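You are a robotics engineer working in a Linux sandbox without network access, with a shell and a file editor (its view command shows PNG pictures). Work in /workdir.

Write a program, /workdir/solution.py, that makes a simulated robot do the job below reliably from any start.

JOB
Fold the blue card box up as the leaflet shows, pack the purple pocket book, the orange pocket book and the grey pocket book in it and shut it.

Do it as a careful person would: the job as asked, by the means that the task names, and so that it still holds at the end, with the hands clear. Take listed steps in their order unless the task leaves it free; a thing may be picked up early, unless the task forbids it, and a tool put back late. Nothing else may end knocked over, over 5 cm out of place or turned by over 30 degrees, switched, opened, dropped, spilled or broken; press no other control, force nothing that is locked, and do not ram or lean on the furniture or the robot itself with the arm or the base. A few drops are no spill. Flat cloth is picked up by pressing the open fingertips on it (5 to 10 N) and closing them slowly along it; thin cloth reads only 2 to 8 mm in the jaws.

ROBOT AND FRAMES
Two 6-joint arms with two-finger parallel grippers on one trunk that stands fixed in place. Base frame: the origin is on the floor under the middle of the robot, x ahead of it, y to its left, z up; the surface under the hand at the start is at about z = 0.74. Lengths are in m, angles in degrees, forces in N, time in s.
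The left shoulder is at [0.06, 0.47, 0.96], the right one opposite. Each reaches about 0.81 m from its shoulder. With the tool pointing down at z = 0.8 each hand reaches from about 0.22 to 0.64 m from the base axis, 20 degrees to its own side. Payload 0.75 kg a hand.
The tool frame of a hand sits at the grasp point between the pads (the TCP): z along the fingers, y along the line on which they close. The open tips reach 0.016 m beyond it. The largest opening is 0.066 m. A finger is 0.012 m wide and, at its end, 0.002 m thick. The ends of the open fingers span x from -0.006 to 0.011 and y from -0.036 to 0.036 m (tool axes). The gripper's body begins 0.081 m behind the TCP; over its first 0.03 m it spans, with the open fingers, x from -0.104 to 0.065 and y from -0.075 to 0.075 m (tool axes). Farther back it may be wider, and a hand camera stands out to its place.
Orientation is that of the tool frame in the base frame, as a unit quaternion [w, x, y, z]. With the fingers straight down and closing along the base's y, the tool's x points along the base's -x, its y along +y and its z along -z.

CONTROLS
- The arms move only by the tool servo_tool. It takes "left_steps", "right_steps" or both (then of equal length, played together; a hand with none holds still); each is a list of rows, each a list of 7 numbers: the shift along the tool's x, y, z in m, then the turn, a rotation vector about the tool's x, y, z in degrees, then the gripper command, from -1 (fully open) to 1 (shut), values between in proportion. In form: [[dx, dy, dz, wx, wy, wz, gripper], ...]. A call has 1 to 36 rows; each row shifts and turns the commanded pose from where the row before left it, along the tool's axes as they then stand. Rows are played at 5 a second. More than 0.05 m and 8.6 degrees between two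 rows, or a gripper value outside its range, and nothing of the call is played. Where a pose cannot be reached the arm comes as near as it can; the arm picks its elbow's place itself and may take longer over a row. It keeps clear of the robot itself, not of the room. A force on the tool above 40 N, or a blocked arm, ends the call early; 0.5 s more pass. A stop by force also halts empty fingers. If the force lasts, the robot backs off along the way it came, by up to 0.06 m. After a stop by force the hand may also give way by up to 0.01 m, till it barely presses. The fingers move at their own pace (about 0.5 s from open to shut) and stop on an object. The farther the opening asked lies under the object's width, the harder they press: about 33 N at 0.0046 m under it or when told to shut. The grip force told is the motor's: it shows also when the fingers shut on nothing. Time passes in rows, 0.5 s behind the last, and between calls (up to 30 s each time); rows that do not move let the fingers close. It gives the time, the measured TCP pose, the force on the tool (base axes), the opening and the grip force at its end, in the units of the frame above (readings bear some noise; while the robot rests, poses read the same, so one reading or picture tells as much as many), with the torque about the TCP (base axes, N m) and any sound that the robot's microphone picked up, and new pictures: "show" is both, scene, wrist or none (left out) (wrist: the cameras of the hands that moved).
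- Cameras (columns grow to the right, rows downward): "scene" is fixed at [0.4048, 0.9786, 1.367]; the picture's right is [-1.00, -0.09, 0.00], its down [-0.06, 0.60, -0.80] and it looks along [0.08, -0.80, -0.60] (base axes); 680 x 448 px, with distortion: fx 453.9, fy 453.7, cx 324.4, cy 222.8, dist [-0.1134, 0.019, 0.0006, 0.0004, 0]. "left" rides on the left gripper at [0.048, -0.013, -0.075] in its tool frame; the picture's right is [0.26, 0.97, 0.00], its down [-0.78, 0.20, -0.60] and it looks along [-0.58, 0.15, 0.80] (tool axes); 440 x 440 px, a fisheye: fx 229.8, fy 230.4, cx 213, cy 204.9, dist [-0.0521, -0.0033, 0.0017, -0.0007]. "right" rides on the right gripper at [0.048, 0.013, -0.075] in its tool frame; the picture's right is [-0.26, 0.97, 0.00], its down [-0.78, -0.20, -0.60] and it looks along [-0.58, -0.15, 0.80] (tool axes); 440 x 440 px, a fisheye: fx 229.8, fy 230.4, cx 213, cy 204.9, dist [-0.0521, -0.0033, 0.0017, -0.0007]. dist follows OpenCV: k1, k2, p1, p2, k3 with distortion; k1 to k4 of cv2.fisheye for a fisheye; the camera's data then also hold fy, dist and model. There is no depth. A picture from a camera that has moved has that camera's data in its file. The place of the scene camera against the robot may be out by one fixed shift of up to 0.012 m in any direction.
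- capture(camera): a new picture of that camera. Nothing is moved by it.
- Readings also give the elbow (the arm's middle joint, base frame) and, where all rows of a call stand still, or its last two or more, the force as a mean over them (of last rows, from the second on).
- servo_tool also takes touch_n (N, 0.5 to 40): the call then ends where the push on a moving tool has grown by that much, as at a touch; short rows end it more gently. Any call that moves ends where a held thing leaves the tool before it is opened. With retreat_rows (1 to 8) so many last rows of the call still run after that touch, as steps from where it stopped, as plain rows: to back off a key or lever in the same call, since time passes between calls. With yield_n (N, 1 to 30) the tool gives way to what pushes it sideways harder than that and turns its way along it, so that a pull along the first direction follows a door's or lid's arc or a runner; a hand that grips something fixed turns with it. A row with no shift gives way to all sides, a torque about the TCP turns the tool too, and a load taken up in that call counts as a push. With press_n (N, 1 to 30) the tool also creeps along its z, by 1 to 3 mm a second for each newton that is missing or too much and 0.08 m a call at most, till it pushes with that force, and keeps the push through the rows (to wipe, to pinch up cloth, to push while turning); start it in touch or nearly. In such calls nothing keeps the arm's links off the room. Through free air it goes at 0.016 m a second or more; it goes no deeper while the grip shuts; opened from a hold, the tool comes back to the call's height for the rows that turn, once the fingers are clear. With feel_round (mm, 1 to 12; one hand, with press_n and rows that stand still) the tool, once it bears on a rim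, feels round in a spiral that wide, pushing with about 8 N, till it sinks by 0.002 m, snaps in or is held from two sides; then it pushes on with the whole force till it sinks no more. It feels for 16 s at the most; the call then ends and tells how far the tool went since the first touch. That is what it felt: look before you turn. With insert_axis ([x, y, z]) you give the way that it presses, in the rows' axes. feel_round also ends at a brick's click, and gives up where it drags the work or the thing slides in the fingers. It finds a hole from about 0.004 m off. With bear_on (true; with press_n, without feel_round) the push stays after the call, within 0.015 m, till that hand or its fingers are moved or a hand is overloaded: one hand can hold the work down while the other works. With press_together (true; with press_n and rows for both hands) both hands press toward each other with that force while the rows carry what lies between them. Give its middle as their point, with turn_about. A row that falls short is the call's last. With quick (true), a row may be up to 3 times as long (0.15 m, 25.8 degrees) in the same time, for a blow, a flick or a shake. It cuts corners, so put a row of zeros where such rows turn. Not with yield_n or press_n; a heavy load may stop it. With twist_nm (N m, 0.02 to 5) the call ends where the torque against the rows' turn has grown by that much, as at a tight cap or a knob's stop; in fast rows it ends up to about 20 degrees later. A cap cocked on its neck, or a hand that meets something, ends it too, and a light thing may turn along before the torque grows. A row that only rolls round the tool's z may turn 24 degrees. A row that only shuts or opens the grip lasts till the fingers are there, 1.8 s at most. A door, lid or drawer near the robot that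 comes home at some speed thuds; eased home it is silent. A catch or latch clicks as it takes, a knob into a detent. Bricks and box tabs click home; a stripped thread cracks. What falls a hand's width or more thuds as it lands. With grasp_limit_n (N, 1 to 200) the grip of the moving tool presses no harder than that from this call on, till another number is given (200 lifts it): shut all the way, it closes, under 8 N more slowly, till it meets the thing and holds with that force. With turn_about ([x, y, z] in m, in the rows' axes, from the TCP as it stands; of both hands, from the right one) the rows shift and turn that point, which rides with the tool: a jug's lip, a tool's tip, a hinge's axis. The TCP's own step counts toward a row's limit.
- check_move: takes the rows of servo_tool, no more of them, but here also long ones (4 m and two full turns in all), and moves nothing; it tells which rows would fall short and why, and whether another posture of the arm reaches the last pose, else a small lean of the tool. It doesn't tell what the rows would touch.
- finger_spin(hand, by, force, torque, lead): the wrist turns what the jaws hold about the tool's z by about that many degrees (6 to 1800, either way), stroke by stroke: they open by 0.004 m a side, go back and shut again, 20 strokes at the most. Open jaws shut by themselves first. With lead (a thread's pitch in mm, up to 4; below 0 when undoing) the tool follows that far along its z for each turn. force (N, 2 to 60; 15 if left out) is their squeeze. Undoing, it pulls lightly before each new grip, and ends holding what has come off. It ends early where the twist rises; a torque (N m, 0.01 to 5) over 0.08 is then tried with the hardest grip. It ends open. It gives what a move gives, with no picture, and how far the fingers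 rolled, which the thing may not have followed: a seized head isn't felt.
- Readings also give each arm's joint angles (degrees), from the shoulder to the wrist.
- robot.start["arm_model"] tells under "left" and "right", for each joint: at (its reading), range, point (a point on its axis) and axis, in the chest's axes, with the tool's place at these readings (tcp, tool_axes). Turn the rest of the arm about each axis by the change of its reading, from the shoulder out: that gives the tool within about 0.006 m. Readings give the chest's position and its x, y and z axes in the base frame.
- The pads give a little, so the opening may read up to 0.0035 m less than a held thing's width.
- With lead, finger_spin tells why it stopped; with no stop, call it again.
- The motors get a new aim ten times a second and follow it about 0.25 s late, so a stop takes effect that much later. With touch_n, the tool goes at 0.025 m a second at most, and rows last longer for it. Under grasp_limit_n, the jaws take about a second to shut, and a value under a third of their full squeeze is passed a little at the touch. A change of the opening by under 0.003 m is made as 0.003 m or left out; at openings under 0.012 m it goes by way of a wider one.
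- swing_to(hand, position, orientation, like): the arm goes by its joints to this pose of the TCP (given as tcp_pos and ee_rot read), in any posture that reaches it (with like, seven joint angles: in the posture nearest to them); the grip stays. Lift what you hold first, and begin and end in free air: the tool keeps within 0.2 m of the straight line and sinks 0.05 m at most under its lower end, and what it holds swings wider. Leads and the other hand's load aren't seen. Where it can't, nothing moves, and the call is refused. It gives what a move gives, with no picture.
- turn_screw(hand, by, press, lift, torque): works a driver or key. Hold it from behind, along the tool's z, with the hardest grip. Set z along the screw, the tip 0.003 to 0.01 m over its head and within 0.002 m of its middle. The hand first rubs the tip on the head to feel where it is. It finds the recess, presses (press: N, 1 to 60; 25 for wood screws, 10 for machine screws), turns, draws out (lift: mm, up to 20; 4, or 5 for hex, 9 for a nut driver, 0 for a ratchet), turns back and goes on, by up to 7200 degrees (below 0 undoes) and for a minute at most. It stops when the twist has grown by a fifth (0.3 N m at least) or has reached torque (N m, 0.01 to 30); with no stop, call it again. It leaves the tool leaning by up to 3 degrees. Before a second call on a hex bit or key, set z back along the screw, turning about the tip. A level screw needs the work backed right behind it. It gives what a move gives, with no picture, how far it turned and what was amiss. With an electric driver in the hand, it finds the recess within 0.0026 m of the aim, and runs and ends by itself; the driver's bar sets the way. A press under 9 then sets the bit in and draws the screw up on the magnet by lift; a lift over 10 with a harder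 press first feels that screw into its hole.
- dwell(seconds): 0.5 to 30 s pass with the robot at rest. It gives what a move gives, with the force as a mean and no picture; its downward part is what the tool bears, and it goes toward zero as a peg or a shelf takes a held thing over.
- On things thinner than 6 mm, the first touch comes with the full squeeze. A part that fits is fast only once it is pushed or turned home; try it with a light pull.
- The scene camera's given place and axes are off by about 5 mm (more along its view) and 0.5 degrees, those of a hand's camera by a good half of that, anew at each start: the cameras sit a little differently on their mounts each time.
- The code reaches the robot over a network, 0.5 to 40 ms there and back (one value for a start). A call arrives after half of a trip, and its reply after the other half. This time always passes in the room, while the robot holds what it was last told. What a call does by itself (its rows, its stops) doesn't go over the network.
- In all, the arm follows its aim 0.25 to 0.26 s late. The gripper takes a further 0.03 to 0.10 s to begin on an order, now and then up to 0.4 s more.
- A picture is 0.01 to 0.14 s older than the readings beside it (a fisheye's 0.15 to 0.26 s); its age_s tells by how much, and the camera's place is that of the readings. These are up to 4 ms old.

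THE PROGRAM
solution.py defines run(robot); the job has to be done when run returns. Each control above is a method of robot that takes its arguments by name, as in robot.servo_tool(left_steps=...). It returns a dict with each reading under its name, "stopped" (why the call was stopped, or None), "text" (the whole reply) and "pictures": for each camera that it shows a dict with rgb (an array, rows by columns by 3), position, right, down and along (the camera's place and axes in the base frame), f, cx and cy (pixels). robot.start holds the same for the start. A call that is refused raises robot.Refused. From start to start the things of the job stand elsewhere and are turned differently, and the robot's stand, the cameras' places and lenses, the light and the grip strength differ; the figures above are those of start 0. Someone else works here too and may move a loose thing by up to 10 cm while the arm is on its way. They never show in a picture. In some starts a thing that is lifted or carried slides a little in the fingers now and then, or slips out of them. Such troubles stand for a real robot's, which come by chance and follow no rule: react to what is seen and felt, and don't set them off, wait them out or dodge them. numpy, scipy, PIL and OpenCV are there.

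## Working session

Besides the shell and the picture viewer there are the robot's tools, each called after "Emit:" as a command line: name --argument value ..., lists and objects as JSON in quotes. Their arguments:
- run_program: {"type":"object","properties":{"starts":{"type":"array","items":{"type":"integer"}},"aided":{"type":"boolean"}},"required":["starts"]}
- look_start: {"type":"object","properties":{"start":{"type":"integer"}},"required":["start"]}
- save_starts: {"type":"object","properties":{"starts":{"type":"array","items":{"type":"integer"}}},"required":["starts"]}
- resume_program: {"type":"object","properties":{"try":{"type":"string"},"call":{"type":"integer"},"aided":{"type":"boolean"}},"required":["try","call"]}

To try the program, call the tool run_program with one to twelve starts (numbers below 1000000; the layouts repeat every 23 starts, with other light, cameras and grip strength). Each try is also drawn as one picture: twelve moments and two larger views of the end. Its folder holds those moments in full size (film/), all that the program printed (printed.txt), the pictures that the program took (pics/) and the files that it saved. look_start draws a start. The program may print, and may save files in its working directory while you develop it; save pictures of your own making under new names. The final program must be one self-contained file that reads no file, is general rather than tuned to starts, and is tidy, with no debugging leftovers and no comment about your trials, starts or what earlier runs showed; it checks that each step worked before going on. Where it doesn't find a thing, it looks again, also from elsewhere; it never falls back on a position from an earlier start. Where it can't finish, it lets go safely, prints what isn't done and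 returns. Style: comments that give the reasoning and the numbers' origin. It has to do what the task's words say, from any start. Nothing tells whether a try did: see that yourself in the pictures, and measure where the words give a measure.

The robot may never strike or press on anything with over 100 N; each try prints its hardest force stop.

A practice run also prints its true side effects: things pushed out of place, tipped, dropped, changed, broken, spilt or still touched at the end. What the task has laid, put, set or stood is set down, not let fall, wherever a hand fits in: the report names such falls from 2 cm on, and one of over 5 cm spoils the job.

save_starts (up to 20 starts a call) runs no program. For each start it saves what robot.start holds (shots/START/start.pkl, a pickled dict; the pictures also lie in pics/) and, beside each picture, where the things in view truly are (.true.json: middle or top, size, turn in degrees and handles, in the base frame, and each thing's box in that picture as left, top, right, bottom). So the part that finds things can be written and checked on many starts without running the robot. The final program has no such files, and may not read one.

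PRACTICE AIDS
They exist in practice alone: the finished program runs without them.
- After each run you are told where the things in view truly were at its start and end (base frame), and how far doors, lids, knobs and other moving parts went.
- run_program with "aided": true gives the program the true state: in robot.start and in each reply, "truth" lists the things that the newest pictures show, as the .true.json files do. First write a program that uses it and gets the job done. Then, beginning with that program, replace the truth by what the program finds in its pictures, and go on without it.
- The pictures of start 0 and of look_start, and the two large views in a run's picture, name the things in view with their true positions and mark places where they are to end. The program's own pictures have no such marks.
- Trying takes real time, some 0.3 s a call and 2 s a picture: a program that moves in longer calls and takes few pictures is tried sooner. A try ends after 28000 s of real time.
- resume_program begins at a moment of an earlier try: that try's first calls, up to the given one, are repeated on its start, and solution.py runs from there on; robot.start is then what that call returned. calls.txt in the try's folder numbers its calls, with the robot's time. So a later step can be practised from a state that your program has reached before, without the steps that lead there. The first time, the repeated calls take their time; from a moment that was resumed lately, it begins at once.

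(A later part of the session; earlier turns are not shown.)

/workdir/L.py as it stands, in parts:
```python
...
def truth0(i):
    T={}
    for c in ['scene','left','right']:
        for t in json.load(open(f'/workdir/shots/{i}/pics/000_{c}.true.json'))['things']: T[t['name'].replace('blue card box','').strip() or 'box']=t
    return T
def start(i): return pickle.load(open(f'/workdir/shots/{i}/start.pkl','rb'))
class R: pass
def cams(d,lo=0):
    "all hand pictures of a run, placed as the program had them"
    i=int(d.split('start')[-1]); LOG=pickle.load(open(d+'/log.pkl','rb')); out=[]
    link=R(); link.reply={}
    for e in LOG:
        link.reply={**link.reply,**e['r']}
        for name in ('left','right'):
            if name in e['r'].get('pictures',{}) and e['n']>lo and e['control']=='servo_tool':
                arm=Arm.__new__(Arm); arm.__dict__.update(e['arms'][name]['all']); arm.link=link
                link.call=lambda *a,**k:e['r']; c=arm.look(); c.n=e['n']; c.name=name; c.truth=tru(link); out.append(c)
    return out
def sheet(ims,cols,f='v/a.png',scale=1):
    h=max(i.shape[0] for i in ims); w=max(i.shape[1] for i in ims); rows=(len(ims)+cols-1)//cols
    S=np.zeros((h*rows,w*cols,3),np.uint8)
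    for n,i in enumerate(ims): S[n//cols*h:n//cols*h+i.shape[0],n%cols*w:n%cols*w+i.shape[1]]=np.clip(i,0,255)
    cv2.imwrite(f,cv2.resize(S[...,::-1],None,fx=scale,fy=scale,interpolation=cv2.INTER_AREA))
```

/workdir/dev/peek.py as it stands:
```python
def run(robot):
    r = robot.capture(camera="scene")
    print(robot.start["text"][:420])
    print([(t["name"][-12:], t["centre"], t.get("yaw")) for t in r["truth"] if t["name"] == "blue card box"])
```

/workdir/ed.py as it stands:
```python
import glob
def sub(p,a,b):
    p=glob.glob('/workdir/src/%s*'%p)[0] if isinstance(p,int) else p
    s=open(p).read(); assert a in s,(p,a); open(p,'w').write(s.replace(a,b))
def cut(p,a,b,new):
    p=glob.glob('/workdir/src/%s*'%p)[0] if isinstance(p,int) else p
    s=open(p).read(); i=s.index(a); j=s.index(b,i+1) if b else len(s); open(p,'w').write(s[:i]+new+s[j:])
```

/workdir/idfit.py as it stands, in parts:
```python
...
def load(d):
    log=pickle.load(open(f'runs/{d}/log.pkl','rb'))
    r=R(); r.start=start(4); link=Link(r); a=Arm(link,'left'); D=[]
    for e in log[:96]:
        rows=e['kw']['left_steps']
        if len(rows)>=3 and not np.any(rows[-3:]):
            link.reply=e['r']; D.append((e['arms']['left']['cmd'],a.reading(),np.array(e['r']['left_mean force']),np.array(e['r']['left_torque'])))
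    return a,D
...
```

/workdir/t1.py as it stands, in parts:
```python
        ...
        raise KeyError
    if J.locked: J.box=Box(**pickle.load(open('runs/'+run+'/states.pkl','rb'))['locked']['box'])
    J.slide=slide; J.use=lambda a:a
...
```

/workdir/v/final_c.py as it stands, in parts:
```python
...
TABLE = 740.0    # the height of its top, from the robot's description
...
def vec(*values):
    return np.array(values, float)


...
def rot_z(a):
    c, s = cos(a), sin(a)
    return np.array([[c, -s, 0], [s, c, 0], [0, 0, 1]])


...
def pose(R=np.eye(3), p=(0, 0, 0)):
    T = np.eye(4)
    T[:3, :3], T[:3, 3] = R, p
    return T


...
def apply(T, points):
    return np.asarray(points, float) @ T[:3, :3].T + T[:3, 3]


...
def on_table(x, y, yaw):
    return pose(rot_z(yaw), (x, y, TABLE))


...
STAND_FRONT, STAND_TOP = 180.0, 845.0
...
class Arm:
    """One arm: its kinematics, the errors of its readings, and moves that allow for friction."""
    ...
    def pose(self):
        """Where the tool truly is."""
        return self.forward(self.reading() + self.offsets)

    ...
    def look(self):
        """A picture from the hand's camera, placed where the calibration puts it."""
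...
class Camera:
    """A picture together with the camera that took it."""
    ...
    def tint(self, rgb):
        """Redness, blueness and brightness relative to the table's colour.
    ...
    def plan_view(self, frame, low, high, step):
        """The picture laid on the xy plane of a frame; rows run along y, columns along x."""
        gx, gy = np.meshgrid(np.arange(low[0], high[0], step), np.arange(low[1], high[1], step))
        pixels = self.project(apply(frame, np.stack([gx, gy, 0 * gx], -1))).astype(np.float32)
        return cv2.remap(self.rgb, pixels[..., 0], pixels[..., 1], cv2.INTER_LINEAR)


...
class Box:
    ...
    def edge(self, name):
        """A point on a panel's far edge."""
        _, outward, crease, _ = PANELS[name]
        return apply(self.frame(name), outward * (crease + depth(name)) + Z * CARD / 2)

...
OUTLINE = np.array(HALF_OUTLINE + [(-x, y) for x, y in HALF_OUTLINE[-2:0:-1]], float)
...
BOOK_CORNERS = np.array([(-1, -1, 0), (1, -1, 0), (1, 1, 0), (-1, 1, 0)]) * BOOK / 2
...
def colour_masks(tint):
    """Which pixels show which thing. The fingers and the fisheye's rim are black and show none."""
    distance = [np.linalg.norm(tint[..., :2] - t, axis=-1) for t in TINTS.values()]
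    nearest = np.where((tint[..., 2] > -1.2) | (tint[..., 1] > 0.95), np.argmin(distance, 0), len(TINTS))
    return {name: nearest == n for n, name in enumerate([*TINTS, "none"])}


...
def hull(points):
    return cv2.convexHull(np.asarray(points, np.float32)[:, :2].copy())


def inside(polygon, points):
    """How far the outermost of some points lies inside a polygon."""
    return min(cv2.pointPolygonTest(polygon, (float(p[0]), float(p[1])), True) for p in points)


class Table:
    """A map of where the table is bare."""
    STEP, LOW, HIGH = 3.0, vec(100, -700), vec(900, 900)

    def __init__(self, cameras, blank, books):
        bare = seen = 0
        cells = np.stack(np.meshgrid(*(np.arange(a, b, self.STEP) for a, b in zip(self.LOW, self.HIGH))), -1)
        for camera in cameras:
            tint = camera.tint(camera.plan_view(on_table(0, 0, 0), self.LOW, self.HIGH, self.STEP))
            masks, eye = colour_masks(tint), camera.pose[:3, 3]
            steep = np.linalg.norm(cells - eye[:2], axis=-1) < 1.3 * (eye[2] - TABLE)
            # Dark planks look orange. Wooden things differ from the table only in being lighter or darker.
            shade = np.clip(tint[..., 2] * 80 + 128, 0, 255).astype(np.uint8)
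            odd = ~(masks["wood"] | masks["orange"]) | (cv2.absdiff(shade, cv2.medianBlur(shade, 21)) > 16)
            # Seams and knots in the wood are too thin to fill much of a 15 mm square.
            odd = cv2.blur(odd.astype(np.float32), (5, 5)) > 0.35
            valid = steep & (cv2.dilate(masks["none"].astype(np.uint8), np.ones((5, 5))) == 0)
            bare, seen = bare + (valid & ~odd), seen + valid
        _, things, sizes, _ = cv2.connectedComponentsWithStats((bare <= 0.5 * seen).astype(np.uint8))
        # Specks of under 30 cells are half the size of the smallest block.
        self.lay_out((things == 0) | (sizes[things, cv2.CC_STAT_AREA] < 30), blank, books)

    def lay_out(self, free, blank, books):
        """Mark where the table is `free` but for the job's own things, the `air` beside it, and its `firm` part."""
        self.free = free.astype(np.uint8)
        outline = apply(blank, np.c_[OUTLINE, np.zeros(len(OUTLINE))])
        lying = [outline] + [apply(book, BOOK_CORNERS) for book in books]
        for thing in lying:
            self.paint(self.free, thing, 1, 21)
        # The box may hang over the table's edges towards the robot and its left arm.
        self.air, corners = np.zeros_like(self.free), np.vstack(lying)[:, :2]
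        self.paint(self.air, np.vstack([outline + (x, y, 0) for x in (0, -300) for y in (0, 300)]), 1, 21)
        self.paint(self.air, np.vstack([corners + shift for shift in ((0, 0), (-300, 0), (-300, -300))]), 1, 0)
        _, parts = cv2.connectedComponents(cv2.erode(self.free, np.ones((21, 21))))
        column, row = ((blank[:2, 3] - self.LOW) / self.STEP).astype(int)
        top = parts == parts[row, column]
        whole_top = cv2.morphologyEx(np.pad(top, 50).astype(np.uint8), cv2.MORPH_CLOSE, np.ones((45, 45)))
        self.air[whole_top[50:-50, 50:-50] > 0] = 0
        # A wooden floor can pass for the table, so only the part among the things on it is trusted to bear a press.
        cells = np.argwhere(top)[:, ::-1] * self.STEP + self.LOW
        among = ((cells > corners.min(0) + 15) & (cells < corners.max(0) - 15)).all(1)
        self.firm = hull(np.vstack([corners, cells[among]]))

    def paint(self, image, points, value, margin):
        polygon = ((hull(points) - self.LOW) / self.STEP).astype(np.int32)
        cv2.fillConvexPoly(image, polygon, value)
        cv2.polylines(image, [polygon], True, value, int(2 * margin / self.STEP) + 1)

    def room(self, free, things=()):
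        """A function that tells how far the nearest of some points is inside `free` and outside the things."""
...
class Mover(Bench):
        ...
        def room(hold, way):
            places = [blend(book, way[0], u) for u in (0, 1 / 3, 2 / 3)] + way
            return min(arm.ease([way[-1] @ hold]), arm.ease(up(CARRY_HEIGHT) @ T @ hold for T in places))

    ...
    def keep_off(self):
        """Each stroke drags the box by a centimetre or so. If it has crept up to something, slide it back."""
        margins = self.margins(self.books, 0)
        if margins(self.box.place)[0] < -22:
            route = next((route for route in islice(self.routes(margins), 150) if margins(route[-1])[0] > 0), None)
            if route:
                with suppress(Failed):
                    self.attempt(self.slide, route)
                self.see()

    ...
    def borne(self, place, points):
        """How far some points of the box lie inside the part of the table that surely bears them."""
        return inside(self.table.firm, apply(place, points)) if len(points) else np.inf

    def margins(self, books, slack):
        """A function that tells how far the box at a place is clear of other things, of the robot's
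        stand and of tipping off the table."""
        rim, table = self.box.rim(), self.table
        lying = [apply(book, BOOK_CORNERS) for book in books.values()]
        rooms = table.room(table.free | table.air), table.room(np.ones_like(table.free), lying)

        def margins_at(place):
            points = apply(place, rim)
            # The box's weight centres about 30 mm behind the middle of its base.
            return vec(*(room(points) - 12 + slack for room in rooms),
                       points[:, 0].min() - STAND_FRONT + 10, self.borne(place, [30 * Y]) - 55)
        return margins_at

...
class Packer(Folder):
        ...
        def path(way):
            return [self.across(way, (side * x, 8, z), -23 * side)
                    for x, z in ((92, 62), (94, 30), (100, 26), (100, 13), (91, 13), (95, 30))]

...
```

Emit:
resume_program --try "099_start95" --call 852 --aided true

```text
start 95: the program ran to its end; ended at 1497 s after 1 calls; force stops 0; side effects: book box lid is still touched; book box flap is still touched; picture: runs/100_start95/film.png
truly, at the start (base frame, m): blue card box middle [0.443, 0.251, 0.741], turned -75.0 degrees; purple pocket book middle [0.375, 0.045, 0.748], turned 65.0 degrees; blue card box inside top [0.445, 0.251, 0.743], turned -75.0 degrees; orange pocket book middle [0.491, 0.015, 0.748], turned 159.0 degrees; grey pocket book middle [0.587, -0.202, 0.748], turned 128.0 degrees; letter i block middle [0.343, -0.133, 0.752], turned -86.0 degrees; blue card box front wall middle [0.358, 0.227, 0.741], turned to -0.0 degrees (shut 90.0, open 0.0); blue card box wall top middle [0.332, 0.22, 0.741], turned to -0.0 degrees (shut 90.0, open 0.0); blue card box inner wall middle [0.306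, 0.213, 0.741], turned to -0.0 degrees (shut 90.0, open 0.0); blue card box left front ear middle [0.322, 0.353, 0.741], turned to -0.0 degrees (shut 90.0, open 0.0); blue card box right front ear middle [0.391, 0.101, 0.741], turned to -0.0 degrees (shut 90.0, open 0.0); blue card box left side middle [0.409, 0.377, 0.741], turned to 0.0 degrees (shut 90.0, open 0.0); blue card box right side middle [0.478, 0.125, 0.741], turned to 0.0 degrees (shut 90.0, open 0.0); blue card box back wall middle [0.528, 0.274, 0.741], turned to -0.0 degrees (shut 90.0, open 0.0); blue card box left back ear middle [0.493, 0.4, 0.741], turned to 0.0 degrees (shut 90.0, open 0.0); blue card box right back ear middle [0.562, 0.148, 0.741], turned to 0.0 degrees (shut 90.0, open 0.0)
truly, at the end (base frame, m): blue card box middle [0.289, 0.248, 0.741], turned -96.0 degrees; purple pocket book middle [0.307, 0.305, 0.751], turned 84.0 degrees; blue card box inside top [0.29, 0.248, 0.743], turned -96.0 degrees; orange pocket book middle [0.293, 0.186, 0.751], turned 84.0 degrees; grey pocket book middle [0.298, 0.246, 0.751], turned 83.0 degrees; blue card box lid flap middle [0.533, 0.223, 0.753], turned to 37.1 degrees (shut 90.0, open 0.0); blue card box lid middle [0.459, 0.23, 0.741], turned to 0.3 degrees (shut 90.0, open 0.0); blue card box right lid wing middle [0.451, 0.129, 0.759], turned to 91.0 degrees (shut 90.0, open 0.0); blue card box left lid wing middle [0.472, 0.331, 0.759], turned to 91.5 degrees (shut 90.0, open 0.0); blue card box back wall middle [0.376, 0.239, 0.742], turned to -0.8 degrees (shut 90.0, open 0.0); blue card box right back ear middle [0.341, 0.163, 0.765], turned to 88.3 degrees (shut 90.0, open 0.0); blue card box left back ear middle [0.358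, 0.321, 0.765], turned to 87.5 degrees (shut 90.0, open 0.0); blue card box right side middle [0.277, 0.143, 0.765], turned to 91.2 degrees (shut 90.0, open 0.0); blue card box left side middle [0.3, 0.354, 0.765], turned to 90.6 degrees (shut 90.0, open 0.0); blue card box inner wall middle [0.232, 0.254, 0.765], turned to 86.4 degrees (shut 90.0, open 0.0); blue card box wall top middle [0.228, 0.255, 0.789], turned to 92.8 degrees (shut 90.0, open 0.0)
truly, parts that move: blue card box front wall turns from 90 (shut) to 0 (open) degrees: -0 at the start, -0.1 to 89.9 on the way, 89.4 at the end; blue card box wall top turns from 90 (shut) to 0 (open) degrees: -0 at the start, -0 to 137.9 on the way, 92.8 at the end; blue card box inner wall turns from 90 (shut) to 0 (open) degrees: -0 at the start, -1.1 to 108.9 on the way, 86.4 at the end; blue card box left front ear turns from 90 (shut) to 0 (open) degrees: -0 at the start, -59.7 to 148.5 on the way, 89.6 at the end; blue card box right front ear turns from 90 (shut) to 0 (open) degrees: -0 at the start, -71.3 to 151 on the way, 89.6 at the end; blue card box left side turns from 90 (shut) to 0 (open) degrees: 0 at the start, 0 to 155.1 on the way, 90.6 at the end; blue card box right side turns from 90 (shut) to 0 (open) degrees: 0 at the start, 0 to 158.7 on the way, 91.2 at the end; blue card box back wall turns from 90 (shut) to 0 (open) degrees: -0 at the start, -0.8 to 1.5 on the way, -0.8 at the end
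clock: 1497.3
left_tcp_pos: [0.5108, 0.2066, 0.7714]
left_ee_rot: [0.151, 0.739, 0.644, 0.127]
left_contact_force: [12.3, -5.4, 19.5]
left_torque: [0.16, 0.39, 0.17]
left_opening: 0.0616
left_grasp_force: 7.0
left_joint angles: [33.9, 37.9, 0.0, 94.9, -20.4, 27.9, -47.5]
left_elbow: [0.252, 0.341, 1.1601]
right_tcp_pos: [0.2788, -0.4767, 1.0239]
right_ee_rot: [-0.009, 0.004, 1.0, 0.009]
right_contact_force: [-0.5, -0
[('lue card box', [0.289, 0.248, 0.741], -96.0)]
```

```bash
cd /workdir && cp solution.py dev/peek.py && cp v/final_c.py solution.py; ls runs/100_start95/* | head -30
```

```text
runs/100_start95/calls.txt
runs/100_start95/film.png
runs/100_start95/printed.txt
runs/100_start95/solution.py

runs/100_start95/film:
00_0s.png
01_49s.png
02_102s.png
03_151s.png
04_238s.png
05_366s.png
06_565s.png
07_734s.png
08_913s.png
09_1066s.png
10_1317s.png
11_1497s.png

runs/100_start95/pics:
918_scene.json
918_scene.png
```

```bash
cd /workdir && python3 -c "
import cv2,numpy as np
a=cv2.imread('runs/100_start95/pics/918_scene.png'); b=cv2.imread('runs/099_start95/film/10_1251s.png'); print(b.shape)
b=cv2.resize(b,(b.shape[1]*448//b.shape[0],448)); cv2.imwrite('v/a.png',np.hstack([a,b]))"; cp dev/peek.py solution.py
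```

```text
(400, 640, 3)
```

View /workdir/v/a.png

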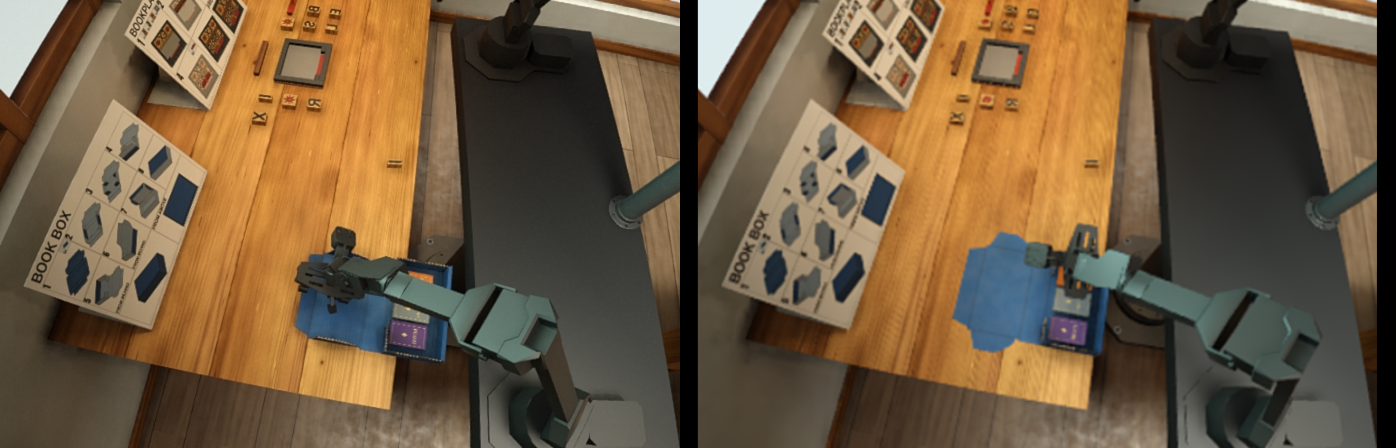

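Emit:
resume_program --try "099_start95" --call 856 --aided true

```text
start 95: the program ran to its end; ended at 1508 s after 1 calls; force stops 0; side effects: book box lid is still touched; picture: runs/101_start95/film.png
truly, at the start (base frame, m): blue card box middle [0.443, 0.251, 0.741], turned -75.0 degrees; purple pocket book middle [0.375, 0.045, 0.748], turned 65.0 degrees; blue card box inside top [0.445, 0.251, 0.743], turned -75.0 degrees; orange pocket book middle [0.491, 0.015, 0.748], turned 159.0 degrees; grey pocket book middle [0.587, -0.202, 0.748], turned 128.0 degrees; letter i block middle [0.343, -0.133, 0.752], turned -86.0 degrees; blue card box front wall middle [0.358, 0.227, 0.741], turned to -0.0 degrees (shut 90.0, open 0.0); blue card box wall top middle [0.332, 0.22, 0.741], turned to -0.0 degrees (shut 90.0, open 0.0); blue card box inner wall middle [0.306, 0.213, 0.741], turned to -0.0 degrees (shut 90.0, open 0.0); blue card box left front ear middle [0.322, 0.353, 0.741], turned to -0.0 degrees (shut 90.0, open 0.0); blue card box right front ear middle [0.391, 0.101, 0.741], turned to -0.0 degrees (shut 90.0, open 0.0); blue card box left side middle [0.409, 0.377, 0.741], turned to 0.0 degrees (shut 90.0, open 0.0); blue card box right side middle [0.478, 0.125, 0.741], turned to 0.0 degrees (shut 90.0, open 0.0); blue card box back wall middle [0.528, 0.274, 0.741], turned to -0.0 degrees (shut 90.0, open 0.0); blue card box left back ear middle [0.493, 0.4, 0.741], turned to 0.0 degrees (shut 90.0, open 0.0); blue card box right back ear middle [0.562, 0.148, 0.741], turned to 0.0 degrees (shut 90.0, open 0.0)
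truly, at the end (base frame, m): blue card box middle [0.289, 0.248, 0.741], turned -96.0 degrees; purple pocket book middle [0.307, 0.304, 0.751], turned 84.0 degrees; orange pocket book middle [0.293, 0.186, 0.751], turned 84.0 degrees; grey pocket book middle [0.299, 0.245, 0.751], turned 83.0 degrees; blue card box lid flap middle [0.533, 0.222, 0.753], turned to 37.0 degrees (shut 90.0, open 0.0); blue card box lid middle [0.459, 0.23, 0.741], turned to 0.7 degrees (shut 90.0, open 0.0); blue card box right lid wing middle [0.451, 0.128, 0.759], turned to 90.9 degrees (shut 90.0, open 0.0); blue card box left lid wing middle [0.473, 0.33, 0.759], turned to 91.5 degrees (shut 90.0, open 0.0); blue card box back wall middle [0.377, 0.238, 0.742], turned to -1.7 degrees (shut 90.0, open 0.0); blue card box right back ear middle [0.341, 0.163, 0.765], turned to 88.3 degrees (shut 90.0, open 0.0); blue card box left back ear middle [0.358, 0.32, 0.766], turned to 87.5 degrees (shut 90.0, open 0.0); blue card box right side middle [0.277, 0.142, 0.765], turned to 91.2 degrees (shut 90.0, open 0.0); blue card box left side middle [0.3, 0.353, 0.765], turned to 90.6 degrees (shut 90.0, open 0.0); blue card box inner wall middle [0.232, 0.254, 0.764], turned to 86.4 degrees (shut 90.0, open 0.0); blue card box wall top middle [0.227, 0.254, 0.788], turned to 92.8 degrees (shut 90.0, open 0.0); letter i block middle [0.343, -0.133, 0.752], turned -86.0 degrees
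truly, parts that move: blue card box front wall turns from 90 (shut) to 0 (open) degrees: -0 at the start, -0 to -0 on the way, -0 at the end; blue card box wall top turns from 90 (shut) to 0 (open) degrees: -0 at the start, -0 to 92.8 on the way, 92.8 at the end; blue card box inner wall turns from 90 (shut) to 0 (open) degrees: -0 at the start, -0 to 86.4 on the way, 86.4 at the end; blue card box left front ear turns from 90 (shut) to 0 (open) degrees: -0 at the start, -0 to -0 on the way, -0 at the end; blue card box right front ear turns from 90 (shut) to 0 (open) degrees: -0 at the start, -0 to -0 on the way, -0 at the end; blue card box left side turns from 90 (shut) to 0 (open) degrees: 0 at the start, 0 to 90.6 on the way, 90.6 at the end; blue card box right side turns from 90 (shut) to 0 (open) degrees: 0 at the start, 0 to 91.2 on the way, 91.2 at the end; blue card box back wall turns from 90 (shut) to 0 (open) degrees: -0 at the start, -1.7 to -0 on the way, -1.7 at the end
clock: 1508.1
left_tcp_pos: [0.5292, 0.2098, 0.7585]
left_ee_rot: [0.013, 0.755, 0.655, 0.026]
left_contact_force: [-8.2, 5.0, 8.5]
left_torque: [0.06, 0.15, -0.09]
left_opening: 0.0661
left_grasp_force: 0.1
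left_joint angles: [29.9, 49.9, 0.0, 70.0, -2.8, 57.7, -66.9]
left_elbow: [0.292, 0.337, 1.1081]
right_tcp_pos: [0.2788, -0.4767, 1.0239]
right_ee_rot: [-0.009, 0.004, 1.0, 0.009]
right_contact_force: [-0.6, -0.1
[('lue card box', [0.289, 0.248, 0.741], -96.0)]
```

```bash
cd /workdir && cp v/final_c.py solution.py
```

```text
(no output)
```

```bash
cd /workdir && cat > w6.py <<'E'
from L import *
ims=[]
for i in range(23):
    c=Camera(start(i)['pictures']['scene']); T=truth0(i); t=T['box']; place=on_table(*np.array(t['centre'][:2])*1000,t['yaw'])
    low=vec(130,-250); v=np.clip(c.plan_view(on_table(0,0,0),low,vec(530,750),2.5),0,255).astype(np.uint8).copy()
    o=(apply(place,np.c_[OUTLINE,0*OUTLINE[:,0]])[:,:2]-low)/2.5
    cv2.polylines(v,[o.astype(np.int32)],True,(255,255,255),1)
    for x in (200,300): cv2.line(v,(int((x-130)/2.5),0),(int((x-130)/2.5),400),(0,255,0),1)
    cv2.putText(v,str(i),(110,20),0,0.6,(255,0,0),2); ims.append(v)
sheet(ims,12,scale=1)
E
python3 w6.py
```

```text
(no output)
```

View /workdir/v/a.png

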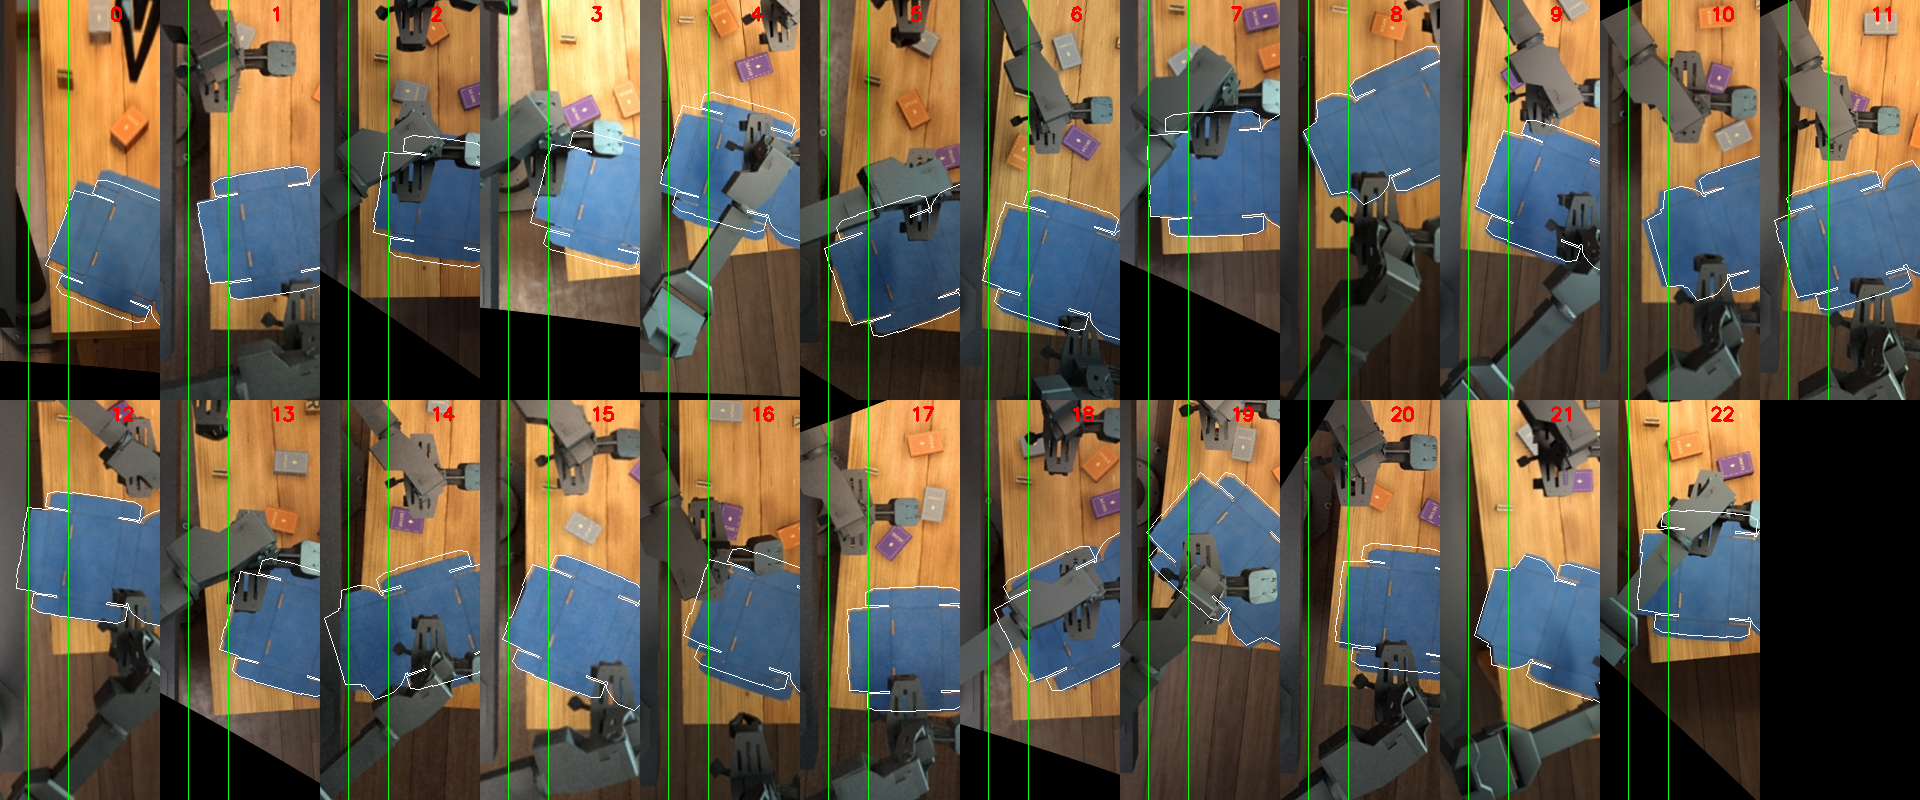

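```bash
cd /workdir && cat src/30_cam.py; sed -n 1,30p src/45_books.py; cat > w7.py <<'E'
from L import *
import os
D={}
for d in sorted(glob.glob('runs/*/states.pkl')):
    d=os.path.dirname(d)
    try:
        S=pickle.load(open(d+'/states.pkl','rb'))
        if 'found' not in S or S['found']['n']>200: continue
        D[int(d.split('start')[1])]=d
    except Exception as e: pass
print(len(D),sorted(D), sorted({k%23 for k in D}))
out={}
for i,d in sorted(D.items()):
    try:
        S=pickle.load(open(d+'/states.pkl','rb'))['found']; LOG=pickle.load(open(d+'/log.pkl','rb')); cs=[]; link=R(); link.reply={}
        for e in LOG:
            if e['n']>S['n']: break
            link.reply={**link.reply,**e['r']}
            for name in ('left','right'):
                if name in e['r'].get('pictures',{}) and e['control']=='servo_tool':
                    arm=Arm.__new__(Arm); arm.__dict__.update(S['arms'][name]); arm.link=link; link.call=lambda *a,**k:e['r']; cs.append(arm.look())
        x=S['extra']; pickle.dump((cs,x['box']['place'],x['d']['books']),open('v/tab_%d.pkl'%i,'wb'))
    except Exception as e: print(i,d,repr(e))
E
python3 w7.py; du -ch v/tab_* | tail -1; df -h . | tail -1
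```

```text
# --------------------------------------------------------------------------------------- cameras

class Camera:
    """A picture together with the camera that took it."""

    def __init__(self, picture):
        self.rgb = self.raw = np.asarray(picture["rgb"], np.float32)
        u, _, v = np.linalg.svd(np.column_stack([picture[k] for k in ("right", "down", "along")]))
        self.pose = pose(u @ v, np.array(picture["position"]) * 1000)
        self.focal = vec(picture["f"], picture.get("fy", picture["f"]))
        self.centre = vec(picture["cx"], picture["cy"])
        self.dist = np.r_[picture.get("dist", []), np.zeros(5)]
        self.fisheye = picture.get("model") == "fisheye"
        # The table fills much of any picture, so its colour tells the light and the camera's cast.
        wood = self.rgb[(blueness(self.rgb) < -0.18) & (self.rgb.sum(-1) > 200)]
        self.wood = np.median(wood, 0) if len(wood) > 200 else vec(220, 155, 80)

    def placed(self, T):
        other = copy.copy(self)
        other.pose = T
        return other

    def project(self, points, T=None):
        T = self.pose if T is None else T
        x, y, z = np.moveaxis((np.asarray(points, float) - T[:3, 3]) @ T[:3, :3], -1, 0)
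        k = self.dist
        if self.fisheye:
            r = np.hypot(x, y) + 1e-9
            t = np.minimum(np.arctan2(r, z), 1.5)
            t2 = t * t
            s = t * (1 + t2 * (k[0] + t2 * (k[1] + t2 * (k[2] + t2 * k[3])))) / r
            u, v = x * s, y * s
        else:
            x, y = x / np.maximum(z, 1.0), y / np.maximum(z, 1.0)
            r2 = np.minimum(x * x + y * y, 2.0)
            s = 1 + r2 * (k[0] + r2 * (k[1] + r2 * k[4]))
            u = x * s + 2 * k[2] * x * y + k[3] * (r2 + 2 * x * x)
            v = y * s + k[2] * (r2 + 2 * y * y) + 2 * k[3] * x * y
        return np.stack([u, v], -1) * self.focal + self.centre

    @staticmethod
    def sample(image, pixels):
        return map_coordinates(image, [pixels[..., 1], pixels[..., 0]], order=1)

    def tint(self, rgb):
        """Redness, blueness and brightness relative to the table's colour.

        Redness is the lack of green against any mix of wood and white, so glare leaves it alone."""
        r, g, b = np.moveaxis(rgb, -1, 0)
        total = r + g + b + 20
        redness = 8 * (b + (r - b) * (self.wood[1] - self.wood[2]) / (self.wood[0] - self.wood[2]) - g) / total
        brightness = np.log(total / (self.wood.sum() + 20))
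        return np.stack([redness, 2 * (blueness(rgb) - blueness(self.wood)), brightness], -1)

    def plan_view(self, frame, low, high, step):
        """The picture laid on the xy plane of a frame; rows run along y, columns along x."""
        gx, gy = np.meshgrid(np.arange(low[0], high[0], step), np.arange(low[1], high[1], step))
        pixels = self.project(apply(frame, np.stack([gx, gy, 0 * gx], -1))).astype(np.float32)
        return cv2.remap(self.rgb, pixels[..., 0], pixels[..., 1], cv2.INTER_LINEAR)


def blueness(rgb):
    """About +0.3 on the card, -0.35 on the wood and 0 on grey and black, in any light."""
    return (rgb[..., 2] - rgb[..., 0]) / (rgb.sum(-1) + 20)


# ----------------------------------------------------------------------------------------- books

# A book's frame lies in the middle of its underside, with y along its long side.
BOOK = vec(54, 82, 17)
BOOK_CORNERS = np.array([(-1, -1, 0), (1, -1, 0), (1, 1, 0), (-1, 1, 0)]) * BOOK / 2
BOOK_SEEN = 0.48    # about halfway between the scores of a book and of the bare table
PACKING_ORDER = ("purple", "orange", "grey")
# Redness and blueness of each thing, as Camera.tint gives them in the hand cameras' pictures.
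TINTS = {"wood": (0, 0), "card": (0, 1.02), "purple": (0.83, 0.56), "orange": (0.3, -0.12), "grey": (0, 0.49)}


def colour_masks(tint):
    """Which pixels show which thing. The fingers and the fisheye's rim are black and show none."""
    distance = [np.linalg.norm(tint[..., :2] - t, axis=-1) for t in TINTS.values()]
    nearest = np.where((tint[..., 2] > -1.2) | (tint[..., 1] > 0.95), np.argmin(distance, 0), len(TINTS))
    return {name: nearest == n for n, name in enumerate([*TINTS, "none"])}


def edges_in(view, step):
    """The edges in a plan view as complex numbers: twice the direction across them is the phase, and
    the size is near 1 wherever the brightness changes by more than half a percent a millimetre."""
    rows, columns = np.gradient(cv2.GaussianBlur(np.log(view[..., 1] + 10), (0, 0), 1 / step), step)
    slope = (columns + 1j * rows) * cv2.erode((view.sum(-1) > 25).astype(np.uint8), np.ones((7, 7)))
    return slope ** 2 / (np.abs(slope) ** 2 + 0.005 ** 2)


def match_book(strips, step, yaws, worst):
    """The book-sized rectangle with the best sides: its score, its middle in mm from the images' corner, its yaw.

    `strips` lists images, each with a range of distances out from a side; the side scores the sum of their
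33 [0, 2, 8, 11, 12, 19, 21, 24, 27, 31, 33, 35, 45, 48, 49, 51, 52, 53, 55, 57, 59, 60, 61, 62, 63, 64, 65, 66, 67, 68, 69, 80, 83] [0, 1, 2, 3, 4, 5, 6, 7, 8, 9, 10, 11, 12, 13, 14, 15, 16, 17, 18, 19, 20, 21, 22]
3.7G	total
/dev/vda        252G   13G   69G  16% /
```

```bash
cd /workdir && cat > w8.py <<'E'
from L import *
import warnings; warnings.simplefilter('ignore')
ims=[];ev=[]
LOW,HIGH,STEP=vec(100,-500),vec(800,900),5.
cells=np.stack(np.meshgrid(*(np.arange(a,b,STEP) for a,b in zip(LOW,HIGH))),-1)
for f in sorted(glob.glob('v/tab_*.pkl'),key=lambda f:int(f[6:-4])):
    cs,place,books=pickle.load(open(f,'rb')); V=[];bare=seen=card=0
    for c in cs:
        v=c.plan_view(on_table(0,0,0),LOW,HIGH,STEP); t=c.tint(v); m=colour_masks(t); eye=c.pose[:3,3]
        valid=(np.linalg.norm(cells-eye[:2],axis=-1)<1.3*(eye[2]-TABLE))&(cv2.dilate(m['none'].astype(np.uint8),np.ones((3,3)))==0)
        V.append(np.where(valid[...,None],v/c.wood*vec(220,155,80),np.nan)); seen=seen+valid; bare=bare+(valid&(m['wood']|m['orange'])); card=card+(valid&m['card'])
    im=np.clip(np.nan_to_num(np.nanmedian(V,0)),0,255).astype(np.uint8); cv2.putText(im,f[6:-4],(100,270),0,0.6,(255,0,0),2); ims.append(im)
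    ev.append(np.dstack([(seen-bare-card)/(seen+1e-9),bare/(seen+1e-9),card/(seen+1e-9)])*255)
sheet(ims,11,'v/a.png'); sheet(ev,11,'v/b.png',0.8)
E
python3 w8.py
```

```text
(no output)
```

View /workdir/v/a.png

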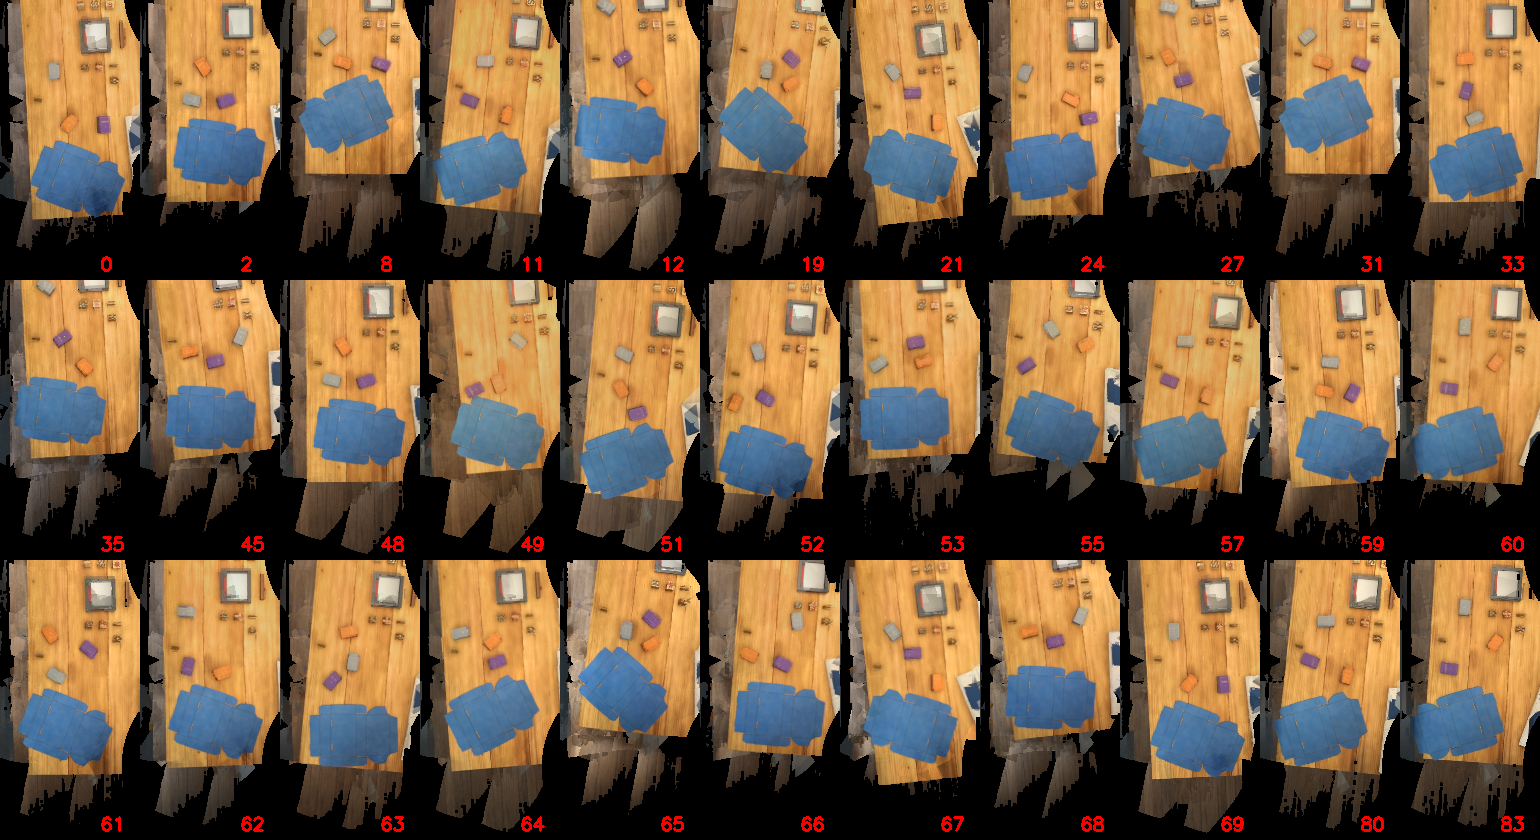

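```bash
cd /workdir && cat > e3.py <<'E'
from ed import *
sub(50,'''class Table:
    """A map of where the table is bare."""''','''def find_top(cells, evidence):
    """The table's top as a polygon. Its front and left edges, the only ones within reach, are the
    right angle that takes in the most evidence of wood."""
    best = (-np.inf, None)
    for turn in np.arange(-25, 25.1, 0.5):
        outwards = rot_z(turn)[:2, :2] * (-1, 1)
        sums, fronts, lefts = np.histogram2d(*(cells @ outwards).T, 400, weights=evidence)
        taken = sums.cumsum(0).cumsum(1)
        i, j = np.unravel_index(np.argmax(taken), taken.shape)
        if taken[i, j] > best[0]:
            corners = [(fronts[i + 1] - a, lefts[j + 1] - b) for a in (0, 1000) for b in (0, 1500)]
            best = (taken[i, j], hull(corners @ outwards.T))
    return best[1]


class Table:
    """A map of where the table is, and where it is bare."""''')
sub(50,'bare = seen = 0','bare = seen = evidence = 0')
sub(50,'''            tint = camera.tint(camera.plan_view(on_table(0, 0, 0), self.LOW, self.HIGH, self.STEP))
''','''            view = camera.plan_view(on_table(0, 0, 0), self.LOW, self.HIGH, self.STEP)
            tint = camera.tint(view)
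''')
sub(50,'''            bare, seen = bare + (valid & ~odd), seen + valid
''','''            bare, seen = bare + (valid & ~odd), seen + valid
            # The floor is wooden too, but has at most half of the table's excess of red over blue.
            # The blank tells nothing either way, since it may hang over the edge.
            warmth = (view[..., 0] - view[..., 2]) / (camera.wood[0] - camera.wood[2])
            evidence = evidence + (valid & ~masks["card"]) * np.clip(warmth - 0.6, -0.2, 0.2)
        self.top = find_top(cells[seen > 0], evidence[seen > 0] / seen[seen > 0])
''')
cut(50,'    def lay_out(','    def paint(','''    def lay_out(self, free, blank, books):
        """Mark where the table is `free` but for the job's own things, and the `air` over which the box may hang."""
        self.free, air = free.astype(np.uint8), np.ones(free.shape, np.uint8)
        outline = apply(blank, np.c_[OUTLINE, np.zeros(len(OUTLINE))])
        for thing in [outline] + [apply(book, BOOK_CORNERS) for book in books]:
            self.paint(self.free, thing, 1, 21)
        self.paint(air, self.top, 0, 0)
        self.free[air > 0] = 0
        # The edge is blurred by a centimetre in the map, and must not pass for a thing on the table.
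        self.air = cv2.dilate(air, np.ones((11, 11)))

''')
sub(65,'''"""How far some points of the box lie inside the part of the table that surely bears them."""
        return inside(self.table.firm,''','''"""How far some points of the box lie inside the table's edges."""
        return inside(self.table.top,''')
sub(65,'''        """Each stroke drags the box by a centimetre or so. If it has crept up to something, slide it back."""
        margins = self.margins(self.books, 0)
        if margins(self.box.place)[0] < -22:
            route = next((route for route in islice(self.routes(margins), 150) if margins(route[-1])[0] > 0), None)
''','''        """Each stroke drags the box by a centimetre or so. Slide it back if it nears something or the table's edge."""
        margins = self.margins(self.books, 0)
        if (margins(self.box.place)[:2] < (-10, -22)).any():
            routes = islice(self.routes(margins), 150)
            route = next((route for route in routes if margins(route[-1])[:2].min() > 0), None)
''')
sub(65,'''is clear of other things, of the robot's
        stand and of tipping off the table."""''','''is from tipping off the table, and how far
        it is clear of other things, of the books and of the robot's stand."""''')
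sub(65,'''            return vec(*(room(points) - 12 + slack for room in rooms),
                       points[:, 0].min() - STAND_FRONT + 10, self.borne(place, [30 * Y]) - 55)''','''            return vec(self.borne(place, [30 * Y]) - 55, *(room(points) - 12 + slack for room in rooms),
                       points[:, 0].min() - STAND_FRONT + 10)''')
E
PYTHONPATH=. python3 e3.py; grep -n "firm" src/*.py dev/hooks.py; cat > w9.py <<'E'
from L import *
import warnings; warnings.simplefilter('ignore')
ims=[];TB={}
for f in sorted(glob.glob('v/tab_*.pkl'),key=lambda f:int(f[6:-4])):
    cs,place,books=pickle.load(open(f,'rb')); t0=time.time(); T=Table(cs,place,books.values()); dt=time.time()-t0; i=int(f[6:-4]); TB[i]=T.__dict__
    V=[]
    for c in cs[-14:]:
        v=c.plan_view(on_table(0,0,0),T.LOW,T.HIGH,T.STEP); V.append(np.where((v.sum(-1)>110)[...,None],v/c.wood*vec(220,155,80),np.nan))
    im=np.clip(np.nan_to_num(np.nanmedian(V,0)),0,255).astype(np.uint8)
    im[(T.free|T.air)==0]=(255,0,0); cv2.polylines(im,[((T.top-T.LOW)/3).astype(np.int32)],True,(0,255,0),1); im=im[100:480,:230].copy()
    cv2.putText(im,str(i),(150,370),0,1,(255,255,255),2); ims.append(im)
print(dt); pickle.dump(TB,open('v/tables.pkl','wb')); sheet(ims,11,'v/a.png',0.75)
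E
python3 w9.py
```

```text
src/60_bench.py:134:        If it is not just there, a wider view proposes another place, which a close one has to confirm."""
dev/hooks.py:20:    if 0: J.table.firm=hull(np.vstack([J.table.firm[:,0]]+[apply(B,BOOK_CORNERS)[:,:2] for B in J.books.values()]))
1.3031978607177734
```

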